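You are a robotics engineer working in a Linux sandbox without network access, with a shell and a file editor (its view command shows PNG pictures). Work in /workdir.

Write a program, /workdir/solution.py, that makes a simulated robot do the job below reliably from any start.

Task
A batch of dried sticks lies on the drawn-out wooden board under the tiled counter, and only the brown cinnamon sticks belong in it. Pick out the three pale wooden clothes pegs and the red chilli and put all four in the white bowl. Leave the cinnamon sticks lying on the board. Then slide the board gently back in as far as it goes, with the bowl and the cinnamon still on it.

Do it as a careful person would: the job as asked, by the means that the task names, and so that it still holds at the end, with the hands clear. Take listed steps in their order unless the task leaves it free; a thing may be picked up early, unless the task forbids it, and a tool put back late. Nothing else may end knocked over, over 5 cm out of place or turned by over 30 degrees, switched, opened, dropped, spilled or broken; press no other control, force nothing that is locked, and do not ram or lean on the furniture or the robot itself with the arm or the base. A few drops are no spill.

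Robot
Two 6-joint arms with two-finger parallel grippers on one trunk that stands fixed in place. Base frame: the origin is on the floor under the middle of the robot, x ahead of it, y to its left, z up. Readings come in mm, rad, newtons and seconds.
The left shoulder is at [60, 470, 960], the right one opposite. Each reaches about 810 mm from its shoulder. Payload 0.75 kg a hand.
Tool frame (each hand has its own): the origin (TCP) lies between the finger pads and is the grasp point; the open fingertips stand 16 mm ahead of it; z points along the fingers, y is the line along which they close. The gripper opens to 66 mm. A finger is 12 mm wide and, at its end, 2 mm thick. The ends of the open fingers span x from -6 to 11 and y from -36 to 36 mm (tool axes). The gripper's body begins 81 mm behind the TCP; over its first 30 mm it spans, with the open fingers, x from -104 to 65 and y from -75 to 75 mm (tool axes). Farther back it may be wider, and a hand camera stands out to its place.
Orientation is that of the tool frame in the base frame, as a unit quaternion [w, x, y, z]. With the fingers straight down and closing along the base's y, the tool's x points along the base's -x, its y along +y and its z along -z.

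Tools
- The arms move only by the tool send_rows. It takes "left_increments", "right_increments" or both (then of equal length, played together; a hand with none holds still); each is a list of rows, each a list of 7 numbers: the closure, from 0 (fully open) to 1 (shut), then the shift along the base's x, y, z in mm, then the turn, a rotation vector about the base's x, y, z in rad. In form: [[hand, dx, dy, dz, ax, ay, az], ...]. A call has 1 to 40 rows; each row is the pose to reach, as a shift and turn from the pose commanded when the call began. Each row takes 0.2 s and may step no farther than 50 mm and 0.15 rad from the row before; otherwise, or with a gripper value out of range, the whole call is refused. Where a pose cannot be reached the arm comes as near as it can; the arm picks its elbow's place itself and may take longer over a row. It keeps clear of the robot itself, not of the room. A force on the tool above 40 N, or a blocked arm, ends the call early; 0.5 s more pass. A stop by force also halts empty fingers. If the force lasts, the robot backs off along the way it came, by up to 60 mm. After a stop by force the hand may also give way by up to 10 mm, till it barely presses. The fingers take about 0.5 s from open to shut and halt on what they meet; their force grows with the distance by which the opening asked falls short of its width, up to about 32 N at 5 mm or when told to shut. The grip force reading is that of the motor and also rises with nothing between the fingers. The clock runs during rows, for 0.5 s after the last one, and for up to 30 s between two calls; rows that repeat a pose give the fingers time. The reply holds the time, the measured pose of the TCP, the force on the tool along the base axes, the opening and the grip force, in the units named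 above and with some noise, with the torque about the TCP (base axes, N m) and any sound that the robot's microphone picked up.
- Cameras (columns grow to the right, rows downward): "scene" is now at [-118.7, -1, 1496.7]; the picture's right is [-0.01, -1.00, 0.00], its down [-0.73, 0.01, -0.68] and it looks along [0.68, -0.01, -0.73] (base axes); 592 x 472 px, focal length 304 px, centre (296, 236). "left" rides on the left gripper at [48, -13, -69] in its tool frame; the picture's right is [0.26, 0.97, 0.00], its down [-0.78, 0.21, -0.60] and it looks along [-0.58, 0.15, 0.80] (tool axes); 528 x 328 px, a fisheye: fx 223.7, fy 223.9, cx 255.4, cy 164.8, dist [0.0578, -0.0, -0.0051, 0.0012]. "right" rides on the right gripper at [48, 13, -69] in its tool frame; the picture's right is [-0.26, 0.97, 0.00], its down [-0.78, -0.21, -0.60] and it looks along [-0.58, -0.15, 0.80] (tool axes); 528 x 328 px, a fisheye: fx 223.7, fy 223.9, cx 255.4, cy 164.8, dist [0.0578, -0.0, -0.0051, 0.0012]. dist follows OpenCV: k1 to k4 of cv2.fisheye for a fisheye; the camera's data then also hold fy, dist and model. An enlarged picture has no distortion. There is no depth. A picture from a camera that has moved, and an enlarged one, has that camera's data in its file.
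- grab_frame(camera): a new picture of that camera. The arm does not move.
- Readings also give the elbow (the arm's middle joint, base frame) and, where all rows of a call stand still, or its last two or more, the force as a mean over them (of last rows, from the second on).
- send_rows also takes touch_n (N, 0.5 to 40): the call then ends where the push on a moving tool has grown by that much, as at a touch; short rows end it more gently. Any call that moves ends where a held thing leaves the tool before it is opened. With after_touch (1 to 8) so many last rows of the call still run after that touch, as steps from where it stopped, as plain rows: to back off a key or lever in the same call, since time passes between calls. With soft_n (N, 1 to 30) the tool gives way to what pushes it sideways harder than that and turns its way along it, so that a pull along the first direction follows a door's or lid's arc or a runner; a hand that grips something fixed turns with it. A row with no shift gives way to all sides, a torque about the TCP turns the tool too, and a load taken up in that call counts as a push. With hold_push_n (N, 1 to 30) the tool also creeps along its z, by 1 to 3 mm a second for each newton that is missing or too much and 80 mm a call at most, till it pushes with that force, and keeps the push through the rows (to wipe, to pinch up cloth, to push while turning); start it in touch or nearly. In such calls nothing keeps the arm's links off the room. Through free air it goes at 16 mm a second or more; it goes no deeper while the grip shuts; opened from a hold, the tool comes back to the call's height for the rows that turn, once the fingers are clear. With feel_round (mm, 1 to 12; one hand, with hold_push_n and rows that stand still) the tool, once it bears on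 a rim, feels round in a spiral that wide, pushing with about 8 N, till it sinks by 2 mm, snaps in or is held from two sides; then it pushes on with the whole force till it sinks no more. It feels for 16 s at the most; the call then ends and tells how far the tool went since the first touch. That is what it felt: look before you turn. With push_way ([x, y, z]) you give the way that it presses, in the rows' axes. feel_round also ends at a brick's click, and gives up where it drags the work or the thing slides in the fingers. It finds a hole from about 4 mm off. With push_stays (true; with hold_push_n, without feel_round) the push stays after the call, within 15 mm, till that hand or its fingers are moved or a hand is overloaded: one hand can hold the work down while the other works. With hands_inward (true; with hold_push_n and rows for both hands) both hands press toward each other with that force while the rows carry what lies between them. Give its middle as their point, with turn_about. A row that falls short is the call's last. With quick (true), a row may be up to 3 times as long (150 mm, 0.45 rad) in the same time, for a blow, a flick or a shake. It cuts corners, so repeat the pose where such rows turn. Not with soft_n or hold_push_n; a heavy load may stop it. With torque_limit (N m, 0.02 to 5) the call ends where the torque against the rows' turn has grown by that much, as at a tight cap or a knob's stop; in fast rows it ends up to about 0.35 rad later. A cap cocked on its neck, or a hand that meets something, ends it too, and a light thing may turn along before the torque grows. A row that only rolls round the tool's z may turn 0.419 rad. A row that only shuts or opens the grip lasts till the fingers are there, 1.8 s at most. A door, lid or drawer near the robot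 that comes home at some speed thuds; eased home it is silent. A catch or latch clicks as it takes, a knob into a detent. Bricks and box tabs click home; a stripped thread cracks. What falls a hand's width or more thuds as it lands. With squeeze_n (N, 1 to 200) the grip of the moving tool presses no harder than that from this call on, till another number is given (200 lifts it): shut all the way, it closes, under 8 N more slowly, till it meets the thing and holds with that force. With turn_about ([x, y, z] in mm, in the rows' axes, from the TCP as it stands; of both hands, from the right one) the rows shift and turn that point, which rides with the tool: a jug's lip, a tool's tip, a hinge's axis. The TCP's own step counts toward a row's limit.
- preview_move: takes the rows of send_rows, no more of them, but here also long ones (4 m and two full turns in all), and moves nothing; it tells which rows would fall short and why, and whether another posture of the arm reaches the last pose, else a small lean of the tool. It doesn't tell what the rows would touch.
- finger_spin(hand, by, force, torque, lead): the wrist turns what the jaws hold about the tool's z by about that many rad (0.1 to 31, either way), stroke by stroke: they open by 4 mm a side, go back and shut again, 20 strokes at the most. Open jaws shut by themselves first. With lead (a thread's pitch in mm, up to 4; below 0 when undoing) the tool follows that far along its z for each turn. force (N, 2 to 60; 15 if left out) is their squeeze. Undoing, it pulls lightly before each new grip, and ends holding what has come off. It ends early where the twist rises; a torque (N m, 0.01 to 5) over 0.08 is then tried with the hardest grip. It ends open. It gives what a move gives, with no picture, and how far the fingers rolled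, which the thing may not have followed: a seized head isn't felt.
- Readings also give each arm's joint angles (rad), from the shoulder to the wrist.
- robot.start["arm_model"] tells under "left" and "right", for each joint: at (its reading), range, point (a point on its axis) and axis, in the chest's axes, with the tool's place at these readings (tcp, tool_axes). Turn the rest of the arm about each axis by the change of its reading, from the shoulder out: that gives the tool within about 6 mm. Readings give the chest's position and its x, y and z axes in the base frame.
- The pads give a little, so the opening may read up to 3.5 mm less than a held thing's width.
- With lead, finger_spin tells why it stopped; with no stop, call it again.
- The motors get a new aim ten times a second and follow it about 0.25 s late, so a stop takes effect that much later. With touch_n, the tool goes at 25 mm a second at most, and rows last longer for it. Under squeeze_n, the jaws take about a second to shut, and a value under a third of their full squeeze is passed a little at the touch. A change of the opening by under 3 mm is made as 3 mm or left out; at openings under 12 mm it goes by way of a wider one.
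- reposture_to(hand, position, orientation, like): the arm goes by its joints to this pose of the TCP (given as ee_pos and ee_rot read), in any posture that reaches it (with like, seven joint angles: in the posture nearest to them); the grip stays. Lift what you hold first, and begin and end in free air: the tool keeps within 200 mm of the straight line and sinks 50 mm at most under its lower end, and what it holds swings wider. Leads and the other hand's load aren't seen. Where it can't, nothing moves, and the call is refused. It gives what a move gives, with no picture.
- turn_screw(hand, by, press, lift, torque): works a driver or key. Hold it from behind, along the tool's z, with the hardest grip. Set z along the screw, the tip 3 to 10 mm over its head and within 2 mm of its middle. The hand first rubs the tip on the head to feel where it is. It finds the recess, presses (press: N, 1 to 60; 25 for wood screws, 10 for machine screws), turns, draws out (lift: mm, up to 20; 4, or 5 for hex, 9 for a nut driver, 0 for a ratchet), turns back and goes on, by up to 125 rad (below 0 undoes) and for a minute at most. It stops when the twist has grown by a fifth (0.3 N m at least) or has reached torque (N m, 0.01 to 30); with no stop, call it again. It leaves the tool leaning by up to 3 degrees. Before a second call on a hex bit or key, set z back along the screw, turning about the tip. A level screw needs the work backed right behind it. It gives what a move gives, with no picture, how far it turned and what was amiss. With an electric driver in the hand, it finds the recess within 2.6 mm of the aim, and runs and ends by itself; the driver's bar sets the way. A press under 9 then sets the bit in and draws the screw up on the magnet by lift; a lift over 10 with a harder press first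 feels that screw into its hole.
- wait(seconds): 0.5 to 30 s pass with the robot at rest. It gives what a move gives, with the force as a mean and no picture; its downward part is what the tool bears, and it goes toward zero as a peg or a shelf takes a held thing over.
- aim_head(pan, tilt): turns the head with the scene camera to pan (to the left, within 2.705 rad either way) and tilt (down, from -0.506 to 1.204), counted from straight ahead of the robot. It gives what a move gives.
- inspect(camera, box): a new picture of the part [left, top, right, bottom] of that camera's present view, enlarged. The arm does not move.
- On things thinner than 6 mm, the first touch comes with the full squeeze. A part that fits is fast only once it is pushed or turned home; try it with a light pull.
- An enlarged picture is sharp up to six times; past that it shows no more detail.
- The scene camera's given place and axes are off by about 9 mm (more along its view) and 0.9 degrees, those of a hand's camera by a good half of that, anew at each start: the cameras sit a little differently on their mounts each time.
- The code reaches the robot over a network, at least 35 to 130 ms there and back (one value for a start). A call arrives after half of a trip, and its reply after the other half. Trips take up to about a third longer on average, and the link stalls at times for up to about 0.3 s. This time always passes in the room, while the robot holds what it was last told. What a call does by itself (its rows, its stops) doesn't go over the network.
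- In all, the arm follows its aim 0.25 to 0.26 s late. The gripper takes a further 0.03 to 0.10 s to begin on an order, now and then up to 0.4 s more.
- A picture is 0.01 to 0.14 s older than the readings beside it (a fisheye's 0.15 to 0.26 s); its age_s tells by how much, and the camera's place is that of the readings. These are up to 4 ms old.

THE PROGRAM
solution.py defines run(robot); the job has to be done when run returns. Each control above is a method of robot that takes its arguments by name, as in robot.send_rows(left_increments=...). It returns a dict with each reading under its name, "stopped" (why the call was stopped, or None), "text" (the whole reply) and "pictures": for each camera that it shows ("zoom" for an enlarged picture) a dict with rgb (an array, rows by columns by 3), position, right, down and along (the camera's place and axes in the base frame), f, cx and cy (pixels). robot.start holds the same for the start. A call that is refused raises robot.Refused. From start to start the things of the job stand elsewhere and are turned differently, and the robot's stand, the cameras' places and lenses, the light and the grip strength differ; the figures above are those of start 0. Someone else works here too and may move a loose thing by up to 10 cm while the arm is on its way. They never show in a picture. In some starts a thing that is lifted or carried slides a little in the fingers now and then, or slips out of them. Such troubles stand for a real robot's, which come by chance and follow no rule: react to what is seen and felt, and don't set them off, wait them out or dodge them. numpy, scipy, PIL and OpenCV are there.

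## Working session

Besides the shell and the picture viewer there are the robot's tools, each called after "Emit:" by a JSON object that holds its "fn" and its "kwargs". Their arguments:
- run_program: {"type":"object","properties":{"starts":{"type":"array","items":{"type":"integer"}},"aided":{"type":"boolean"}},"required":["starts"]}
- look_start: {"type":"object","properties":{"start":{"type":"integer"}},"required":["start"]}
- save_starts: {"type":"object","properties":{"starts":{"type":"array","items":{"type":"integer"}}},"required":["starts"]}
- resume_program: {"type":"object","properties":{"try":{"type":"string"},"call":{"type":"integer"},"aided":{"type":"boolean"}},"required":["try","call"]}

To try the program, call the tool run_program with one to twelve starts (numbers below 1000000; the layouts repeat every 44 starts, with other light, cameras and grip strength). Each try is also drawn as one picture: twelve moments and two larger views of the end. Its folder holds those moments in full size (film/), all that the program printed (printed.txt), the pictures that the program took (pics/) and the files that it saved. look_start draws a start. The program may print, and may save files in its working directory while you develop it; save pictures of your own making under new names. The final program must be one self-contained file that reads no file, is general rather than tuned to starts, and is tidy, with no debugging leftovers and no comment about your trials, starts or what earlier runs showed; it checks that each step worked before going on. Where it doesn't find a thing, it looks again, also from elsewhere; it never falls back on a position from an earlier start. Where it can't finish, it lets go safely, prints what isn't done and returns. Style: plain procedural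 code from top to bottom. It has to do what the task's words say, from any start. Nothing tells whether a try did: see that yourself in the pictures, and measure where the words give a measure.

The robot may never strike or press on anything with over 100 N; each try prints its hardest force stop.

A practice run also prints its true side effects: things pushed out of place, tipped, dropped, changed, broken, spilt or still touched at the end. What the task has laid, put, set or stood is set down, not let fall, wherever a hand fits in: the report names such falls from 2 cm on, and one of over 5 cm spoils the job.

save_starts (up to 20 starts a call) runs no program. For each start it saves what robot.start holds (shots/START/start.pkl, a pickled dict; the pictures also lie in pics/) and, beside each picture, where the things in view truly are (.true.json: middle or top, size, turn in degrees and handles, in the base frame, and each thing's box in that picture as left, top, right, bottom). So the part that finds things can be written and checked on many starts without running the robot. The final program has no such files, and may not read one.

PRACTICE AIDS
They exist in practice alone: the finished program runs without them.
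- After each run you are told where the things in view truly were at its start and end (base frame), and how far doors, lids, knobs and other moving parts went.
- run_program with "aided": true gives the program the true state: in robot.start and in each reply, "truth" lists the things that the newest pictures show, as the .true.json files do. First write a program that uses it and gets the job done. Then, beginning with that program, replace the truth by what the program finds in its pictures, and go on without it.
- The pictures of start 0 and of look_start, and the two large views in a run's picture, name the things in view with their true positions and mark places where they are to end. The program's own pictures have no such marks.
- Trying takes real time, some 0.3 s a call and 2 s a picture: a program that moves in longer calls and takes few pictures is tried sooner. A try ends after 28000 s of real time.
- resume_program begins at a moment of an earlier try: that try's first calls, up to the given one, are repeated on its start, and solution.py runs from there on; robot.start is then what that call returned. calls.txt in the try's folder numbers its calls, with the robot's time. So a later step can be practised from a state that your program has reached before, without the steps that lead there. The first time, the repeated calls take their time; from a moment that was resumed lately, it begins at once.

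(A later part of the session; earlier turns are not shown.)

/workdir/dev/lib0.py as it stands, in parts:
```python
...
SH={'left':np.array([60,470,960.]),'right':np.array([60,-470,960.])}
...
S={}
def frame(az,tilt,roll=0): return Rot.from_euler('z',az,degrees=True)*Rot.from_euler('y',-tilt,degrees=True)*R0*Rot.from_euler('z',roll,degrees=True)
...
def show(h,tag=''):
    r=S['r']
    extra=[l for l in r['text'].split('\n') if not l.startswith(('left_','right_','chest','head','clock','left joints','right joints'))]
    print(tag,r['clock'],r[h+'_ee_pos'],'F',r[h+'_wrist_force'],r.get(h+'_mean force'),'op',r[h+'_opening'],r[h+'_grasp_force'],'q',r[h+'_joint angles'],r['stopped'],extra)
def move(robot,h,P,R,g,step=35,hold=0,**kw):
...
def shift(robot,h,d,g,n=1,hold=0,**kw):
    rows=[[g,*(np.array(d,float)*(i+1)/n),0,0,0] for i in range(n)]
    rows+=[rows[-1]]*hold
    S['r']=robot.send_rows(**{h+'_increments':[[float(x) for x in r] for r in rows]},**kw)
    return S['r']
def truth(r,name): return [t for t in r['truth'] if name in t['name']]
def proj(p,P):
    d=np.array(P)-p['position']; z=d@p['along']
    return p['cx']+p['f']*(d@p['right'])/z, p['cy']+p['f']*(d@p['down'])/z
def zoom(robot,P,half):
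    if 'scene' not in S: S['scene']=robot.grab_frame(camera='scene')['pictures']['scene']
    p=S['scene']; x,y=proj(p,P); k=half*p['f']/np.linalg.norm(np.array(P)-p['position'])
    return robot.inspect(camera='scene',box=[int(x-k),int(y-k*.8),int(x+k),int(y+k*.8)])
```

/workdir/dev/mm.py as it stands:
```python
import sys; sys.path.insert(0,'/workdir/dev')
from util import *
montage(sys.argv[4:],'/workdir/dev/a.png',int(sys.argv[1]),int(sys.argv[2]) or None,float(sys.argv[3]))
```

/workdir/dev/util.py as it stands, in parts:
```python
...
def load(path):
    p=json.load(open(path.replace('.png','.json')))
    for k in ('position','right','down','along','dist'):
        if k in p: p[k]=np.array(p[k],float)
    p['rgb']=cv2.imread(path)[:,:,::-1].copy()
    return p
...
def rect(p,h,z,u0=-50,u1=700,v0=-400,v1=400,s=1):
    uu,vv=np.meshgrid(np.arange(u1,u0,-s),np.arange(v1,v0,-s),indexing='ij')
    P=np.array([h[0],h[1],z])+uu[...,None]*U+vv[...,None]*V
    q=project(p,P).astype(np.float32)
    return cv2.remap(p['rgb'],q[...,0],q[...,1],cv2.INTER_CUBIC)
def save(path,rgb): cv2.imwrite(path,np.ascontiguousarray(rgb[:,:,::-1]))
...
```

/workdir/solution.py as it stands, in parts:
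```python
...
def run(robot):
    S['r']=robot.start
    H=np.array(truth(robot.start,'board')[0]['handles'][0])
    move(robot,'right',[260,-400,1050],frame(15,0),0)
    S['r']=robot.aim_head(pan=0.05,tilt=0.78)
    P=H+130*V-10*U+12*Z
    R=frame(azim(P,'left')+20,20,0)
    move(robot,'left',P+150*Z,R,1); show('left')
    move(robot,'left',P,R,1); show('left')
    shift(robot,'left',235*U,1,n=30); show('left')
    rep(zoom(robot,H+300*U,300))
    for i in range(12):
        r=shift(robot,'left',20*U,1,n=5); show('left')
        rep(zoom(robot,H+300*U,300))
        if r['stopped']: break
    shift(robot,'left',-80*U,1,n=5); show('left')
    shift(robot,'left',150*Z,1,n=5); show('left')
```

```bash
cd /workdir; sed -i 's/P=H+130\*V-10\*U+12\*Z/P=H+200*V+25*U+12*Z/; s/frame(azim(P,.left.)+20,20,0)/frame(azim(P,"left")+70,25,0)/; s/235\*U,1,n=30/310*U,1,n=38/; s/range(12)/range(14)/; s/20\*U,1,n=5)/12*U,1,n=5)/' solution.py; tail -18 solution.py
```

```text
def azim(P,h): return np.degrees(np.arctan2(*(P-SH[h])[1::-1]))
def run(robot):
    S['r']=robot.start
    H=np.array(truth(robot.start,'board')[0]['handles'][0])
    move(robot,'right',[260,-400,1050],frame(15,0),0)
    S['r']=robot.aim_head(pan=0.05,tilt=0.78)
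    P=H+200*V+25*U+12*Z
    R=frame(azim(P,"left")+70,25,0)
    move(robot,'left',P+150*Z,R,1); show('left')
    move(robot,'left',P,R,1); show('left')
    shift(robot,'left',310*U,1,n=38); show('left')
    rep(zoom(robot,H+300*U,300))
    for i in range(14):
        r=shift(robot,'left',12*U,1,n=5); show('left')
        rep(zoom(robot,H+300*U,300))
        if r['stopped']: break
    shift(robot,'left',-80*U,1,n=5); show('left')
    shift(robot,'left',150*Z,1,n=5); show('left')
```

Emit:
{"fn": "run_program", "kwargs": {"starts": [24], "aided": true}}

```text
start 24: the program ran to its end; ended at 26 s after 19 calls; force stops 1, the hardest at 40 N; side effects: none; picture: runs/010_start24/film.png
truly, at the start (base frame, mm): dried chilli middle [427.0, 55.0, 806.0], turned -61.0 degrees; soup bowl middle [510.0, -70.0, 830.0], turned -58.0 degrees; dolly peg middle [599.0, 81.0, 805.0], turned -160.0 degrees; dolly peg middle [536.0, 168.0, 805.0], turned -45.0 degrees; dolly peg middle [647.0, -118.0, 805.0], turned 77.0 degrees; pull-out board middle [728.0, 144.0, 786.0], slid to 200.0 (shut 0.0, open 200.0)
truly, at the end (base frame, mm): dried chilli middle [653.0, 281.0, 806.0], turned -61.0 degrees; soup bowl middle [726.0, 147.0, 830.0], turned -58.0 degrees; dolly peg middle [825.0, 308.0, 805.0], turned -160.0 degrees; dolly peg middle [762.0, 395.0, 805.0], turned -45.0 degrees; dolly peg middle [873.0, 108.0, 805.0], turned 76.0 degrees; pull-out board middle [954.0, 370.0, 786.0], slid to -120.0 (shut 0.0, open 200.0); cinnamon stick middle [939.0, 147.0, 804.0], turned -45.0 degrees
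truly, parts that move: pull-out board slides from 0 (shut) to 200 (open) mm: 200 at the start, -120 to 200 on the way, -120 at the end
 5.3 [332.6, 36.8, 951.9] F [-1.7, 5.0, 2.5] None op 0.0 18.8 q [1.171, 0.497, 0.0, 1.281, -0.44, 1.3, 1.478] None []
 6.9 [335.6, 31.3, 800.0] F [3.0, -5.3, 5.8] None op 0.0 18.1 q [1.173, 0.723, 0.0, 1.431, -0.538, 0.962, 1.695] None []
 15.1 [537.5, 245.3, 786.8] F [-24.8, 6.8, 3.8] None op 0.0 18.6 q [0.545, 0.672, 0.0, 1.576, -0.473, 0.646, 1.082] None []
[('soup bowl', [703.0, 123.0, 830.0], None, 0, -58.0), ('pull-out board', [921.0, 337.0, 786.0], -72.9, None, None)]
 16.9 [545.6, 253.2, 786.8] F [-26.2, 6.1, 3.2] None op 0.0 18.4 q [0.52, 0.679, 0.0, 1.56, -0.459, 0.644, 1.047] None []
[('soup bowl', [711.0, 131.0, 830.0], None, 0, -58.0), ('pull-out board', [929.0, 345.0, 786.0], -83.9, None, None)]
 18.5 [555.1, 262.7, 787.0] F [-27.6, 7.0, 3.4] None op 0.0 18.6 q [0.492, 0.689, 0.0, 1.541, -0.445, 0.642, 1.011] None []
[('soup bowl', [720.0, 140.0, 830.0], None, 0, -58.0), ('pull-out board', [938.0, 354.0, 786.0], -97.1, None, None)]
 20.2 [565.0, 272.5, 786.8] F [-28.7, 8.5, 4.6] None op 0.0 18.7 q [0.464, 0.7, 0.0, 1.518, -0.429, 0.642, 0.974] None []
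[('soup bowl', [726.0, 147.0, 830.0], None, 0, -58.0), ('pull-out board', [948.0, 364.0, 786.0], -110.8, None, None)]
 21.9 [571.6, 279.1, 786.8] F [-34.2, 10.3, 5.2] None op 0.0 18.2 q [0.445, 0.709, 0.0, 1.501, -0.41, 0.646, 0.935] None []
[('soup bowl', [726.0, 147.0, 830.0], None, 0, -58.0), ('pull-out board', [954.0, 370.0, 786.0], -120.0, None, None)]
 22.9 [571.3, 279.2, 786.5] F [3.0, -1.0, 1.2] None op 0.0 0.0 q [0.445, 0.712, 0.0, 1.494, -0.408, 0.656, 0.93] stopped in row 3 (left hand): the force on the tool passed its limit at 40 N (the readings are from after the stop); the commanded pose is now the measured one ['stops so far: 1, the hardest at 40 N', 'stopped in row 3 (left hand): the force on the tool passed its limit at 40 N (the readings are from after the stop); the commanded pose is now the measured one']
[('soup bowl', [726.0, 147.0, 830.0], None, 0, -58.0), ('pull-out board', [954.0, 370.0, 786.0], -120.0, None, None)]
 24.6 [515.5, 225.5, 776.7] F [15.1, -9.1, -7.4] None op 0.0 0.0 q [0.604, 0.679, 0.0, 1.599, -0.49, 0.654, 1.159] None ['stops so far: 1, the hardest at 40 N']
 26.2 [517.1, 223.7, 921.6] F [-1.7, 1.5, -8.5] None op 0.0 0.0 q [0.606, 0.449, 0.0, 1.454, -0.349, 1.011, 0.953] None ['stops so far: 1, the hardest at 40 N']
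```

```bash
cd /workdir
cat dev/lib0.py > solution.py; cat >> solution.py <<'E'
def azim(P,h): return np.degrees(np.arctan2(*(P-SH[h])[1::-1]))
def brief(h,tag=''):
    r=S['r']; print(tag,r['clock'],r[h+'_ee_pos'],'F',r[h+'_wrist_force'],r.get(h+'_mean force'),'op',r[h+'_opening'],r[h+'_grasp_force'],r[h+'_joint angles'][1::2],(r['stopped'] or '')[:200], 'REACH' if 'out of reach' in r['text'] else '')
def run(robot):
    S['r']=robot.start
    move(robot,'right',[260,-400,1050],frame(15,0),0)
    for h,P,tilt in (('left',np.array([520,130,800.]),5),('right',np.array([690,-90,800.]),43)):
        R=frame(azim(P,h),tilt); z=R.apply(Z); G=P-16*z+6*np.sin(np.radians(tilt))*Z
        print('nominal touch',G)
        move(robot,h,G-100*z,R,0.3); brief(h)
        move(robot,h,G-50*z,R,0.3); brief(h)
        move(robot,h,G+15*Z,R,0.3,step=12); brief(h)
        for i in range(10):
            shift(robot,h,[0,0,-3],0.3,n=1,hold=2); brief(h)
        move(robot,h,G-50*z,R,0.3); brief(h)
        for tn in (3,6):
            move(robot,h,G+20*Z,R,0.3,step=12); brief(h)
            shift(robot,h,[0,0,-35],0.3,n=14,touch_n=tn); brief(h,'touch')
            move(robot,h,G-50*z,R,0.3); brief(h)
        move(robot,h,G+10*Z,R,0.3,step=12); brief(h)
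        shift(robot,h,[0,0,0],0.3,n=1,hold=10,hold_push_n=2,push_way=[0,0,-1]); show(h,'push')
        move(robot,h,G-150*z,R,0.3); brief(h)
        move(robot,h,[260,430*np.sign(SH[h][1]),1100],frame(0,0),0)
E
```

```text
(no output)
```

Emit:
{"fn": "run_program", "kwargs": {"starts": [1], "aided": true}}

```text
start 1: the program ran to its end; ended at 70 s after 49 calls; force stops 0; side effects: bowl was pushed out of place; picture: runs/011_start1/film.png
truly, at the start (base frame, mm): dried chilli middle [487.0, 46.0, 806.0], turned 47.0 degrees; soup bowl middle [615.0, -48.0, 830.0], turned 54.0 degrees; dolly peg middle [501.0, 118.0, 805.0], turned -38.0 degrees; dolly peg middle [593.0, 91.0, 805.0], turned 49.0 degrees; dolly peg middle [706.0, -169.0, 805.0], turned -45.0 degrees; pull-out board middle [763.0, 180.0, 786.0], slid to 200.0 (shut 0.0, open 200.0)
truly, at the end (base frame, mm): dried chilli middle [487.0, 46.0, 806.0], turned 47.0 degrees; soup bowl middle [616.0, -79.0, 830.0], turned 19.0 degrees; dolly peg middle [501.0, 118.0, 805.0], turned -38.0 degrees; dolly peg middle [593.0, 92.0, 805.0], turned 49.0 degrees; dolly peg middle [707.0, -169.0, 805.0], turned -45.0 degrees; pull-out board middle [763.0, 180.0, 786.0], slid to 199.9 (shut 0.0, open 200.0)
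truly, parts that move: pull-out board slides from 0 (shut) to 200 (open) mm: 200 at the start, 199.7 to 200 on the way, 199.9 at the end
ne op 46.1 0.1 [0.904, 1.009, 0.469]  
 41.1 [681.1, -92.2, 834.3] F [-29.9, -17.7, 5.5] None op 46.1 0.3 [1.114, 0.66, 0.611]  
 42.2 [681.6, -91.9, 833.8] F [-25.1, -14.9, 6.6] [-26.47, -15.93, 7.05] op 46.1 0.9 [1.117, 0.653, 0.611]  
 43.4 [682.3, -91.2, 832.1] F [-27.4, -16.6, 6.0] [-16.69, -9.6, 8.01] op 46.1 0.3 [1.124, 0.646, 0.607]  
 44.6 [682.2, -91.2, 830.1] F [-18.3, -11.1, 7.5] [-19.39, -11.46, 7.88] op 46.1 0.1 [1.127, 0.646, 0.607]  
 45.7 [682.6, -90.9, 828.4] F [-13.1, -7.2, 7.9] [-13.81, -7.68, 7.99] op 46.1 0.3 [1.131, 0.646, 0.6]  
 46.9 [682.8, -90.8, 827.2] F [-1.7, -1.2, 8.4] [-2.57, -0.98, 8.1] op 46.1 0.3 [1.133, 0.648, 0.593]  
 48.0 [683.2, -90.6, 825.9] F [-18.6, -10.3, 10.3] [-17.21, -9.65, 10.17] op 46.1 0.9 [1.136, 0.646, 0.592]  
 49.2 [683.9, -90.1, 826.0] F [2.4, 2.0, 11.5] [-13.44, -7.7, 11.5] op 46.1 0.3 [1.138, 0.646, 0.581]  
 50.3 [684.2, -89.9, 825.9] F [-20.0, -12.0, 13.6] [-20.35, -11.91, 13.28] op 46.1 0.9 [1.14, 0.644, 0.581]  
 51.5 [685.1, -89.2, 826.0] F [-6.5, -2.9, 14.0] [-15.24, -8.75, 14.12] op 46.1 0.8 [1.141, 0.642, 0.574]  
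 52.6 [685.5, -88.9, 825.9] F [-20.2, -11.6, 16.7] [-19.89, -11.53, 15.69] op 46.1 0.3 [1.143, 0.641, 0.571]  
 53.6 [647.2, -115.5, 816.0] F [21.4, 15.1, -2.4] None op 46.1 0.0 [0.955, 1.019, 0.456]  
 55.2 [680.5, -99.5, 844.8] F [-23.7, -14.7, 4.0] None op 46.1 0.1 [1.079, 0.688, 0.627]  
touch 56.0 [680.4, -99.6, 845.6] F [-23.9, -13.9, -0.5] None op 46.1 0.1 [1.084, 0.672, 0.648] stopped in row 2 (right hand): the force on the tool changed by as much as was asked; the commanded pose now lies on the row's line, as far along as the tool got 
 56.8 [652.0, -115.3, 833.5] F [25.7, 15.0, -6.1] None op 46.1 0.1 [0.939, 0.993, 0.489]  
 57.9 [681.5, -95.0, 862.0] F [-28.5, -17.1, 1.5] None op 46.1 0.0 [1.044, 0.717, 0.59]  
touch 59.8 [680.9, -95.2, 851.3] F [-15.7, -10.3, -2.0] None op 46.1 0.0 [1.063, 0.71, 0.59] stopped in row 6 (right hand): the force on the tool changed by as much as was asked; the commanded pose now lies on the row's line, as far along as the tool got 
 60.5 [650.8, -112.5, 839.4] F [25.0, 15.6, -5.8] None op 46.1 0.1 [0.932, 0.986, 0.499]  
 62.1 [681.0, -93.4, 851.5] F [-29.3, -17.3, 2.3] None op 46.1 0.0 [1.066, 0.707, 0.586]  
push 64.8 [683.1, -92.3, 847.0] F [-21.5, -13.1, 7.4] [-16.96, -10.03, 6.4] op 46.1 0.1 q [0.545, 1.079, 0.0, 0.703, 0.007, 0.565, -0.007] None []
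 66.2 [594.4, -149.8, 899.3] F [18.7, 9.7, -3.8] None op 46.1 0.1 [0.6, 1.398, 0.428]
```

```bash
cd /workdir; head -28 runs/011_start1/printed.txt | cut -c1-170
```

```text
nominal touch [518.8785829  130.82887351 816.46204963]
 4.3 [507.0, 139.3, 917.1] F [-20.3, 13.7, -2.3] None op 46.1 0.0 [0.719, 0.953, 1.395]  
 5.3 [519.1, 131.3, 871.4] F [2.6, -2.0, 6.4] None op 46.1 0.1 [0.796, 0.967, 1.279]  
 6.6 [519.1, 132.3, 831.3] F [4.1, -2.3, 4.6] None op 46.1 0.1 [0.846, 1.007, 1.199]  
 7.8 [519.0, 131.7, 828.1] F [4.1, -2.9, 5.0] [4.06, -2.14, 5.29] op 46.1 0.1 [0.852, 1.009, 1.192]  
 8.9 [519.2, 131.6, 825.6] F [4.4, -2.2, 6.6] [4.66, -2.62, 6.42] op 46.1 0.1 [0.855, 1.012, 1.185]  
 10.1 [519.5, 131.4, 825.5] F [1.5, -1.3, 11.2] [1.14, 0.03, 9.74] op 46.1 0.1 [0.855, 1.012, 1.183]  
 11.3 [519.9, 131.2, 825.4] F [9.6, -6.2, 14.0] [9.41, -5.59, 14.12] op 46.1 0.2 [0.855, 1.012, 1.18]  
 12.4 [520.4, 130.6, 825.5] F [8.3, -6.0, 16.0] [9.49, -5.79, 16.04] op 46.1 0.0 [0.855, 1.014, 1.175]  
 13.6 [520.9, 130.1, 825.4] F [10.0, -5.7, 18.4] [10.02, -5.72, 18.18] op 46.1 0.1 [0.855, 1.014, 1.169]  
 14.7 [521.0, 130.1, 825.2] F [-4.9, 5.1, 18.4] [3.56, -1.14, 19.1] op 46.1 0.0 [0.852, 1.021, 1.162]  
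 15.9 [521.0, 130.1, 825.2] F [-14.2, 11.6, 19.2] [-13.38, 11.06, 18.58] op 46.1 0.1 [0.852, 1.021, 1.162]  
 17.0 [522.3, 129.1, 825.4] F [-1.6, 2.3, 22.3] [-0.79, 2.21, 21.63] op 46.1 0.0 [0.852, 1.021, 1.155]  
 18.2 [523.1, 128.8, 825.3] F [-3.3, 3.6, 23.1] [-1.39, 2.3, 23.96] op 46.1 0.1 [0.852, 1.021, 1.15]  
 19.1 [508.6, 138.5, 825.4] F [-0.2, 0.9, -2.5] None op 46.1 0.1 [0.85, 1.019, 1.241]  
 20.1 [516.6, 131.5, 835.9] F [-4.3, 3.0, -1.8] None op 46.1 0.1 [0.848, 0.986, 1.236]  
touch 21.4 [518.9, 130.2, 836.4] F [-2.6, 1.9, -2.7] None op 46.1 0.0 [0.848, 0.986, 1.222] stopped in row 4 (left hand): the force on the tool changed by as much as was 
 22.1 [512.9, 134.2, 848.2] F [-2.2, 0.3, -7.6] None op 46.1 0.0 [0.827, 0.984, 1.274]  
 23.1 [520.3, 128.8, 848.4] F [15.9, -11.3, 0.6] None op 46.1 0.0 [0.824, 0.993, 1.218]  
touch 26.4 [523.1, 127.3, 830.2] F [3.6, -3.0, 4.7] None op 46.1 0.1 [0.834, 1.04, 1.129]  
 27.4 [510.0, 137.3, 838.5] F [-1.4, 1.4, -7.3] None op 46.1 0.0 [0.833, 1.009, 1.258]  
 28.4 [520.5, 130.2, 843.3] F [-13.5, 8.6, -0.4] None op 46.1 0.0 [0.833, 0.995, 1.213]  
push 31.1 [524.9, 126.9, 832.4] F [4.0, -3.2, 5.5] [0.25, -0.29, 3.78] op 46.1 0.0 q [0.637, 0.845, 0.0, 1.011, -0.003, 1.157, -0.002] None []
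 32.5 [506.9, 139.2, 937.5] F [-0.6, 0.6, -7.0] None op 46.1 0.0 [0.752, 0.822, 1.529]  
nominal touch [680.65617171 -95.63595992 815.79364939]
 38.8 [617.7, -135.2, 880.6] F [-16.5, -8.8, 1.3] None op 46.1 0.1 [0.716, 1.257, 0.442]  
 39.7 [652.6, -111.3, 853.1] F [-22.4, -11.8, 0.9] None op 46.1 0.1 [0.904, 1.009, 0.469]  
 41.1 [681.1, -92.2, 834.3] F [-29.9, -17.7, 5.5] None op 46.1 0.3 [1.114, 0.66, 0.611]  
```

```bash
cd /workdir
cat dev/lib0.py > solution.py; cat >> solution.py <<'E'
def run(robot):
    S.clear(); S['r']=robot.start
    move(robot,'left',[250,440,1110],frame(0,0),0)
    move(robot,'right',[250,-440,1100],frame(0,0),0)
    S['r']=robot.aim_head(pan=0.06,tilt=0.78)
    p=robot.grab_frame(camera='scene')['pictures']['scene']
    H=np.array([460,-90,800.])
    q=np.array([proj(p,H+u*U+v*V) for u,v in [(-80,0),(0,250),(0,-250),(200,380),(200,-380),(520,380),(520,-380)]])
    lo,hi=q.min(0),q.max(0)
    robot.inspect(camera='scene',box=[int(lo[0]),int(lo[1]),int(hi[0]),int(hi[1])])
    H=np.array(truth(robot.start,'board')[0]['handles'][0]); H[2]=800
    q=np.array([proj(p,H+u*U+v*V) for u,v in [(0,0),(50,190),(50,-190),(140,280),(140,-280),(250,310),(250,-310),(440,290),(440,-290)]])
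    lo,hi=q.min(0),q.max(0); m=(lo+hi)/2; o=6*p['f']/300
    for a,b in ((lo[0],m[0]+o),(m[0]-o,hi[0])):
        for c,d in ((lo[1],m[1]+o),(m[1]-o,hi[1])):
            r=robot.inspect(camera='scene',box=[int(a),int(c),int(b),int(d)]); print(r['text'])
E
```

```text
(no output)
```

Emit:
{"fn": "run_program", "kwargs": {"starts": [3,7,9,14,20,23,29,33,38,41,43,22], "aided": true}}

```text
start 3: the program ran to its end; ended at 7 s after 9 calls; force stops 0; side effects: none; picture: runs/012_start3/film.png
truly, at the start (base frame, mm): dried chilli middle [460.0, 78.0, 806.0], turned -137.0 degrees; soup bowl middle [558.0, -30.0, 830.0], turned 144.0 degrees; dolly peg middle [428.0, 114.0, 805.0], turned 21.0 degrees; dolly peg middle [554.0, 187.0, 805.0], turned -45.0 degrees; dolly peg middle [695.0, -170.0, 805.0], turned 140.0 degrees; pull-out board middle [728.0, 144.0, 786.0], slid to 200.0 (shut 0.0, open 200.0)
truly, at the end (base frame, mm): dried chilli middle [460.0, 78.0, 806.0], turned -137.0 degrees; soup bowl middle [558.0, -30.0, 830.0], turned 144.0 degrees; dolly peg middle [428.0, 114.0, 805.0], turned 21.0 degrees; dolly peg middle [554.0, 187.0, 805.0], turned -45.0 degrees; dolly peg middle [695.0, -170.0, 805.0], turned 140.0 degrees; pull-out board middle [728.0, 144.0, 786.0], slid to 200.0 (shut 0.0, open 200.0)
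truly, parts that move: pull-out board slides from 0 (shut) to 200 (open) mm: 200 at the start, 200 to 200 on the way, 200 at the end
8.11 times; it has an f, cx and cy of its own
8.11 times; it has an f, cx and cy of its own
8.11 times; it has an f, cx and cy of its own
8.11 times; it has an f, cx and cy of its own

start 7: the program ran to its end; ended at 7 s after 9 calls; force stops 0; side effects: none; picture: runs/012_start7/film.png
truly, at the start (base frame, mm): dried chilli middle [460.0, -3.0, 806.0], turned -42.0 degrees; soup bowl middle [623.0, 36.0, 830.0], turned -59.0 degrees; dolly peg middle [400.0, 78.0, 805.0], turned -27.0 degrees; dolly peg middle [530.0, 162.0, 805.0], turned -45.0 degrees; dolly peg middle [535.0, -75.0, 805.0], turned -40.0 degrees; pull-out board middle [728.0, 144.0, 786.0], slid to 200.0 (shut 0.0, open 200.0)
truly, at the end (base frame, mm): dried chilli middle [460.0, -3.0, 806.0], turned -42.0 degrees; soup bowl middle [623.0, 36.0, 830.0], turned -59.0 degrees; dolly peg middle [400.0, 78.0, 805.0], turned -27.0 degrees; dolly peg middle [530.0, 162.0, 805.0], turned -45.0 degrees; dolly peg middle [535.0, -75.0, 805.0], turned -40.0 degrees; pull-out board middle [728.0, 144.0, 786.0], slid to 200.0 (shut 0.0, open 200.0)
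truly, parts that move: pull-out board slides from 0 (shut) to 200 (open) mm: 200 at the start, 200 to 200 on the way, 200 at the end
7.49 times; it has an f, cx and cy of its own
7.49 times; it has an f, cx and cy of its own
7.49 times; it has an f, cx and cy of its own
7.49 times; it has an f, cx and cy of its own

start 9: the program ran to its end; ended at 7 s after 9 calls; force stops 0; side effects: none; picture: runs/012_start9/film.png
truly, at the start (base frame, mm): dried chilli middle [461.0, 152.0, 806.0], turned -100.0 degrees; soup bowl middle [682.0, 102.0, 830.0], turned -45.0 degrees; dolly peg middle [583.0, 215.0, 805.0], turned -45.0 degrees; dolly peg middle [618.0, 250.0, 805.0], turned -45.0 degrees; dolly peg middle [718.0, -93.0, 805.0], turned 80.0 degrees; pull-out board middle [728.0, 144.0, 786.0], slid to 200.0 (shut 0.0, open 200.0)
truly, at the end (base frame, mm): dried chilli middle [461.0, 152.0, 806.0], turned -100.0 degrees; soup bowl middle [682.0, 102.0, 830.0], turned -45.0 degrees; dolly peg middle [583.0, 215.0, 805.0], turned -45.0 degrees; dolly peg middle [618.0, 250.0, 805.0], turned -45.0 degrees; dolly peg middle [718.0, -93.0, 805.0], turned 80.0 degrees; pull-out board middle [728.0, 144.0, 786.0], slid to 200.0 (shut 0.0, open 200.0)
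truly, parts that move: pull-out board slides from 0 (shut) to 200 (open) mm: 200 at the start, 200 to 200 on the way, 200 at the end
6.43 times; it has an f, cx and cy of its own
6.43 times; it has an f, cx and cy of its own
6.50 times; it has an f, cx and cy of its own
6.50 times; it has an f, cx and cy of its own

start 14: the program ran to its end; ended at 7 s after 9 calls; force stops 0; side effects: none; picture: runs/012_start14/film.png
truly, at the start (base frame, mm): dried chilli middle [402.0, 32.0, 806.0], turned 8.0 degrees; soup bowl middle [537.0, 94.0, 830.0], turned 142.0 degrees; dolly peg middle [358.0, 127.0, 805.0], turned -36.0 degrees; dolly peg middle [405.0, 183.0, 805.0], turned -52.0 degrees; dolly peg middle [685.0, -112.0, 805.0], turned -122.0 degrees; pull-out board middle [693.0, 179.0, 786.0], slid to 200.0 (shut 0.0, open 200.0); cinnamon stick middle [595.0, -58.0, 804.0], turned -45.0 degrees; cinnamon stick middle [631.0, -23.0, 804.0], turned -45.0 degrees
truly, at the end (base frame, mm): dried chilli middle [402.0, 32.0, 806.0], turned 8.0 degrees; soup bowl middle [537.0, 94.0, 830.0], turned 142.0 degrees; dolly peg middle [358.0, 127.0, 805.0], turned -36.0 degrees; dolly peg middle [405.0, 183.0, 805.0], turned -52.0 degrees; dolly peg middle [685.0, -112.0, 805.0], turned -122.0 degrees; pull-out board middle [693.0, 179.0, 786.0], slid to 200.0 (shut 0.0, open 200.0)
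truly, parts that move: pull-out board slides from 0 (shut) to 200 (open) mm: 200 at the start, 200 to 200 on the way, 200 at the end
6.65 times; it has an f, cx and cy of its own
6.65 times; it has an f, cx and cy of its own
6.65 times; it has an f, cx and cy of its own
6.65 times; it has an f, cx and cy of its own

start 20: the program ran to its end; ended at 7 s after 9 calls; force stops 0; side effects: none; picture: runs/012_start20/film.png
truly, at the start (base frame, mm): dried chilli middle [422.0, 32.0, 806.0], turned -24.0 degrees; soup bowl middle [527.0, -53.0, 830.0], turned -45.0 degrees; dolly peg middle [448.0, 120.0, 805.0], turned 39.0 degrees; dolly peg middle [576.0, 85.0, 805.0], turned -131.0 degrees; dolly peg middle [605.0, -187.0, 805.0], turned -45.0 degrees; pull-out board middle [728.0, 144.0, 786.0], slid to 200.0 (shut 0.0, open 200.0); cinnamon stick middle [640.0, -152.0, 804.0], turned -45.0 degrees; cinnamon stick middle [675.0, -117.0, 804.0], turned -45.0 degrees
truly, at the end (base frame, mm): dried chilli middle [422.0, 32.0, 806.0], turned -24.0 degrees; soup bowl middle [527.0, -53.0, 830.0], turned -45.0 degrees; dolly peg middle [448.0, 120.0, 805.0], turned 39.0 degrees; dolly peg middle [576.0, 85.0, 805.0], turned -131.0 degrees; dolly peg middle [605.0, -187.0, 805.0], turned -45.0 degrees; pull-out board middle [728.0, 144.0, 786.0], slid to 200.0 (shut 0.0, open 200.0)
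truly, parts that move: pull-out board slides from 0 (shut) to 200 (open) mm: 200 at the start, 200 to 200 on the way, 200 at the end
6.43 times; it has an f, cx and cy of its own
6.43 times; it has an f, cx and cy of its own
6.43 times; it has an f, cx and cy of its own
6.43 times; it has an f, cx and cy of its own

start 23: the program ran to its end; ended at 7 s after 9 calls; force stops 0; side effects: none; picture: runs/012_start23/film.png
truly, at the start (base frame, mm): dried chilli middle [437.0, 40.0, 806.0], turned -45.0 degrees; soup bowl middle [560.0, -20.0, 830.0], turned -45.0 degrees; dolly peg middle [461.0, 93.0, 805.0], turned -45.0 degrees; dolly peg middle [625.0, 93.0, 805.0], turned 145.0 degrees; dolly peg middle [654.0, -138.0, 805.0], turned -50.0 degrees; pull-out board middle [763.0, 179.0, 786.0], slid to 200.0 (shut 0.0, open 200.0)
truly, at the end (base frame, mm): dried chilli middle [437.0, 40.0, 806.0], turned -45.0 degrees; soup bowl middle [560.0, -20.0, 830.0], turned -45.0 degrees; dolly peg middle [461.0, 93.0, 805.0], turned -45.0 degrees; dolly peg middle [625.0, 93.0, 805.0], turned 145.0 degrees; dolly peg middle [654.0, -138.0, 805.0], turned -50.0 degrees; pull-out board middle [763.0, 179.0, 786.0], slid to 200.0 (shut 0.0, open 200.0)
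truly, parts that move: pull-out board slides from 0 (shut) to 200 (open) mm: 200 at the start, 200 to 200 on the way, 200 at the end
7.05 times; it has an f, cx and cy of its own
7.05 times; it has an f, cx and cy of its own
6.96 times; it has an f, cx and cy of its own
6.96 times; it has an f, cx and cy of its own

start 29: the program ran to its end; ended at 6 s after 9 calls; force stops 0; side effects: none; picture: runs/012_start29/film.png
truly, at the start (base frame, mm): dried chilli middle [503.0, 102.0, 806.0], turned -100.0 degrees; soup bowl middle [607.0, -13.0, 830.0], turned -136.0 degrees; dolly peg middle [470.0, 44.0, 805.0], turned 145.0 degrees; dolly peg middle [470.0, 161.0, 805.0], turned 66.0 degrees; dolly peg middle [646.0, -172.0, 805.0], turned -20.0 degrees; pull-out board middle [728.0, 144.0, 786.0], slid to 200.0 (shut 0.0, open 200.0); spark button middle [226.0, 912.0, 916.0], slid to -0.0 (shut 0.0, open 4.0); small burner knob middle [294.0, 980.0, 917.0], turned to 0.0 degrees (shut 0.0, open 160.0); big burner knob middle [343.0, 1029.0, 917.0], turned to 0.0 degrees (shut 0.0, open 160.0); back burner knob middle [391.0, 1077.0, 917.0], turned to 0.0 degrees (shut 0.0, open 160.0); cinnamon stick middle [695.0, -158.0, 804.0], turned -45.0 degrees
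truly, at the end (base frame, mm): dried chilli middle [503.0, 102.0, 806.0], turned -100.0 degrees; soup bowl middle [607.0, -13.0, 830.0], turned -136.0 degrees; dolly peg middle [470.0, 44.0, 805.0], turned 145.0 degrees; dolly peg middle [470.0, 161.0, 805.0], turned 66.0 degrees; dolly peg middle [646.0, -172.0, 805.0], turned -20.0 degrees; pull-out board middle [728.0, 144.0, 786.0], slid to 200.0 (shut 0.0, open 200.0)
truly, parts that move: pull-out board slides from 0 (shut) to 200 (open) mm: 200 at the start, 200 to 200 on the way, 200 at the end; spark button slides from 0 (shut) to 4 (open) mm: -0 at the start, -0 to -0 on the way, -0 at the end; small burner knob turns from 0 (shut) to 160 (open) degrees: 0 at the start, 0 to 0 on the way, 0 at the end; big burner knob turns from 0 (shut) to 160 (open) degrees: 0 at the start, 0 to 0 on the way, 0 at the end; back burner knob turns from 0 (shut) to 160 (open) degrees: 0 at the start, 0 to 0 on the way, 0 at the end
7.69 times; it has an f, cx and cy of its own
7.69 times; it has an f, cx and cy of its own
7.69 times; it has an f, cx and cy of its own
7.69 times; it has an f, cx and cy of its own

start 33: the program ran to its end; ended at 6 s after 9 calls; force stops 0; side effects: none; picture: runs/012_start33/film.png
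truly, at the start (base frame, mm): dried chilli middle [412.0, 118.0, 806.0], turned -45.0 degrees; soup bowl middle [535.0, 59.0, 830.0], turned -45.0 degrees; dolly peg middle [436.0, 172.0, 805.0], turned -45.0 degrees; dolly peg middle [533.0, 199.0, 805.0], turned 44.0 degrees; dolly peg middle [638.0, -102.0, 805.0], turned 130.0 degrees; pull-out board middle [763.0, 179.0, 786.0], slid to 200.0 (shut 0.0, open 200.0); cinnamon stick middle [648.0, -40.0, 804.0], turned -45.0 degrees; cinnamon stick middle [684.0, -5.0, 804.0], turned -45.0 degrees
truly, at the end (base frame, mm): dried chilli middle [412.0, 118.0, 806.0], turned -45.0 degrees; soup bowl middle [535.0, 59.0, 830.0], turned -45.0 degrees; dolly peg middle [436.0, 172.0, 805.0], turned -45.0 degrees; dolly peg middle [533.0, 199.0, 805.0], turned 44.0 degrees; dolly peg middle [638.0, -102.0, 805.0], turned 130.0 degrees; pull-out board middle [763.0, 179.0, 786.0], slid to 200.0 (shut 0.0, open 200.0)
truly, parts that move: pull-out board slides from 0 (shut) to 200 (open) mm: 200 at the start, 200 to 200 on the way, 200 at the end
7.69 times; it has an f, cx and cy of its own
7.69 times; it has an f, cx and cy of its own
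7.69 times; it has an f, cx and cy of its own
7.69 times; it has an f, cx and cy of its own

start 38: the program ran to its end; ended at 7 s after 9 calls; force stops 0; side effects: none; picture: runs/012_start38/film.png
truly, at the start (base frame, mm): dried chilli middle [395.0, -3.0, 806.0], turned -45.0 degrees; soup bowl middle [609.0, 29.0, 830.0], turned -137.0 degrees; dolly peg middle [462.0, 11.0, 805.0], turned 125.0 degrees; dolly peg middle [455.0, 159.0, 805.0], turned -77.0 degrees; dolly peg middle [595.0, -197.0, 805.0], turned -45.0 degrees; pull-out board middle [728.0, 144.0, 786.0], slid to 200.0 (shut 0.0, open 200.0); cinnamon stick middle [631.0, -161.0, 804.0], turned -45.0 degrees; cinnamon stick middle [666.0, -126.0, 804.0], turned -45.0 degrees
truly, at the end (base frame, mm): dried chilli middle [395.0, -3.0, 806.0], turned -45.0 degrees; soup bowl middle [609.0, 29.0, 830.0], turned -137.0 degrees; dolly peg middle [462.0, 11.0, 805.0], turned 125.0 degrees; dolly peg middle [455.0, 159.0, 805.0], turned -77.0 degrees; dolly peg middle [595.0, -197.0, 805.0], turned -45.0 degrees; pull-out board middle [728.0, 144.0, 786.0], slid to 200.0 (shut 0.0, open 200.0)
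truly, parts that move: pull-out board slides from 0 (shut) to 200 (open) mm: 200 at the start, 200 to 200 on the way, 200 at the end
5.98 times; it has an f, cx and cy of its own
5.98 times; it has an f, cx and cy of its own
5.98 times; it has an f, cx and cy of its own
5.98 times; it has an f, cx and cy of its own

start 41: the program ran to its end; ended at 7 s after 9 calls; force stops 0; side effects: none; picture: runs/012_start41/film.png
truly, at the start (base frame, mm): dried chilli middle [594.0, 56.0, 806.0], turned 116.0 degrees; soup bowl middle [537.0, -37.0, 830.0], turned 135.0 degrees; dolly peg middle [397.0, 40.0, 805.0], turned -121.0 degrees; dolly peg middle [485.0, 127.0, 805.0], turned -66.0 degrees; dolly peg middle [651.0, -144.0, 805.0], turned -129.0 degrees; pull-out board middle [728.0, 144.0, 786.0], slid to 200.0 (shut 0.0, open 200.0); cinnamon stick middle [701.0, -91.0, 804.0], turned -45.0 degrees
truly, at the end (base frame, mm): dried chilli middle [594.0, 56.0, 806.0], turned 116.0 degrees; soup bowl middle [537.0, -37.0, 830.0], turned 135.0 degrees; dolly peg middle [397.0, 40.0, 805.0], turned -121.0 degrees; dolly peg middle [485.0, 127.0, 805.0], turned -66.0 degrees; dolly peg middle [651.0, -144.0, 805.0], turned -129.0 degrees; pull-out board middle [728.0, 144.0, 786.0], slid to 200.0 (shut 0.0, open 200.0)
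truly, parts that move: pull-out board slides from 0 (shut) to 200 (open) mm: 200 at the start, 200 to 200 on the way, 200 at the end
8.00 times; it has an f, cx and cy of its own
8.00 times; it has an f, cx and cy of its own
8.00 times; it has an f, cx and cy of its own
8.00 times; it has an f, cx and cy of its own

start 43: the program ran to its end; ended at 7 s after 9 calls; force stops 0; side effects: none; picture: runs/012_start43/film.png
truly, at the start (base frame, mm): dried chilli middle [387.0, 68.0, 806.0], turned -98.0 degrees; soup bowl middle [479.0, -13.0, 830.0], turned 136.0 degrees; dolly peg middle [407.0, 130.0, 805.0], turned -45.0 degrees; dolly peg middle [496.0, 168.0, 805.0], turned 85.0 degrees; dolly peg middle [560.0, -137.0, 805.0], turned 92.0 degrees; pull-out board middle [728.0, 144.0, 786.0], slid to 200.0 (shut 0.0, open 200.0); cinnamon stick middle [619.0, -82.0, 804.0], turned -45.0 degrees; cinnamon stick middle [655.0, -47.0, 804.0], turned -45.0 degrees
truly, at the end (base frame, mm): dried chilli middle [387.0, 68.0, 806.0], turned -98.0 degrees; soup bowl middle [479.0, -13.0, 830.0], turned 136.0 degrees; dolly peg middle [407.0, 130.0, 805.0], turned -45.0 degrees; dolly peg middle [496.0, 168.0, 805.0], turned 85.0 degrees; dolly peg middle [560.0, -137.0, 805.0], turned 92.0 degrees; pull-out board middle [728.0, 144.0, 786.0], slid to 200.0 (shut 0.0, open 200.0)
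truly, parts that move: pull-out board slides from 0 (shut) to 200 (open) mm: 200 at the start, 200 to 200 on the way, 200 at the end
6.80 times; it has an f, cx and cy of its own
6.80 times; it has an f, cx and cy of its own
6.80 times; it has an f, cx and cy of its own
6.80 times; it has an f, cx and cy of its own

start 22: the program ran to its end; ended at 6 s after 9 calls; force stops 0; side effects: none; picture: runs/012_start22/film.png
truly, at the start (base frame, mm): dried chilli middle [553.0, 0.0, 806.0], turned 165.0 degrees; soup bowl middle [648.0, 69.0, 830.0], turned -45.0 degrees; dolly peg middle [495.0, 105.0, 805.0], turned 123.0 degrees; dolly peg middle [585.0, 217.0, 805.0], turned -45.0 degrees; dolly peg middle [624.0, -102.0, 805.0], turned -149.0 degrees; pull-out board middle [728.0, 144.0, 786.0], slid to 200.0 (shut 0.0, open 200.0)
truly, at the end (base frame, mm): dried chilli middle [553.0, 0.0, 806.0], turned 165.0 degrees; soup bowl middle [648.0, 69.0, 830.0], turned -45.0 degrees; dolly peg middle [495.0, 105.0, 805.0], turned 123.0 degrees; dolly peg middle [585.0, 217.0, 805.0], turned -45.0 degrees; dolly peg middle [624.0, -102.0, 805.0], turned -149.0 degrees; pull-out board middle [728.0, 144.0, 786.0], slid to 200.0 (shut 0.0, open 200.0)
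truly, parts that move: pull-out board slides from 0 (shut) to 200 (open) mm: 200 at the start, 200 to 200 on the way, 200 at the end
5.80 times; it has an f, cx and cy of its own
5.80 times; it has an f, cx and cy of its own
5.86 times; it has an f, cx and cy of its own
5.86 times; it has an f, cx and cy of its own
```

```bash
cd /workdir; python3 dev/mm.py 4 480 1.0 $(for d in $(ls -d runs/0{12..23}_*); do ls $d/pics/*zoom.png | head -1; done)
```

```text
ls: cannot access 'runs/013_*': No such file or directory
ls: cannot access 'runs/014_*': No such file or directory
ls: cannot access 'runs/015_*': No such file or directory
ls: cannot access 'runs/016_*': No such file or directory
ls: cannot access 'runs/017_*': No such file or directory
ls: cannot access 'runs/018_*': No such file or directory
ls: cannot access 'runs/019_*': No such file or directory
ls: cannot access 'runs/020_*': No such file or directory
ls: cannot access 'runs/021_*': No such file or directory
ls: cannot access 'runs/022_*': No such file or directory
ls: cannot access 'runs/023_*': No such file or directory
```

View /workdir/dev/a.png

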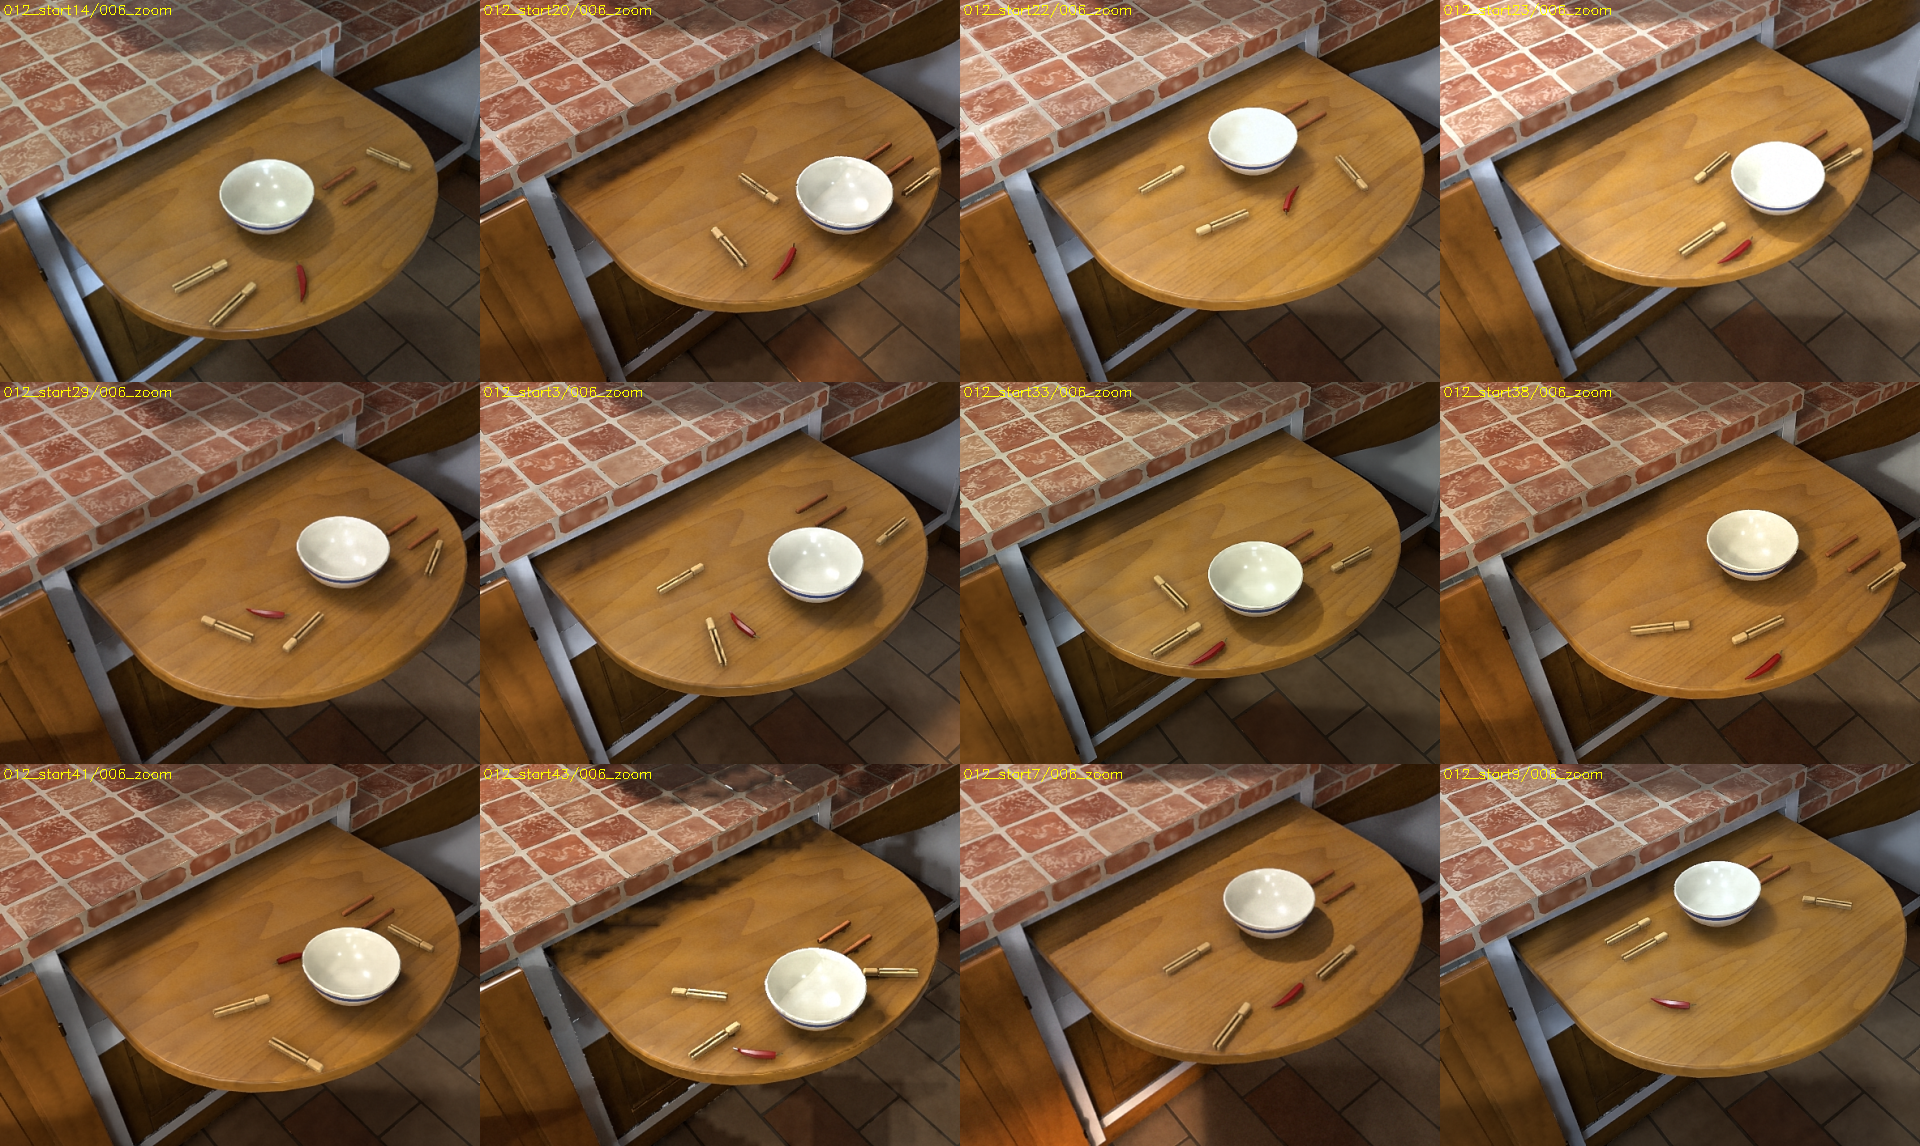

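```bash
cd /workdir/dev; cat >> util.py <<'E'
import glob,os,re
def truth(start):
    th=json.load(open(f'/workdir/shots/{start%44}/pics/000_scene.true.json'))['things']
    return dict(H=np.array([t for t in th if 'board' in t['name']][0]['handles'][0]),
        bowl=[t for t in th if 'bowl' in t['name']][0],
        items=[t for t in th if t['name'] in('dolly peg','dried chilli')])
def startof(d): return int(re.search(r'start(\d+)',d).group(1))
E
cat > t3.py <<'E'
from util import *
ims=[]
for s in (9,43,23,7):
    d=f'../runs/012_start{s}'; T=truth(s)
    z=sorted(glob.glob(d+'/pics/*zoom.png'))
    acc=np.zeros((520,720,3),np.uint8)
    for f in z[1:]:
        im=rect(load(f),T['H'],805,-40,480,-360,360)
        m=cv2.erode((im.sum(2)>0).astype(np.uint8),np.ones((5,5)))>0
        acc[m]=im[m]
    ims.append(acc)
save('a.png',np.vstack([np.hstack(ims[:2]),np.hstack(ims[2:])]))
E
python3 t3.py
```

```text
(no output)
```

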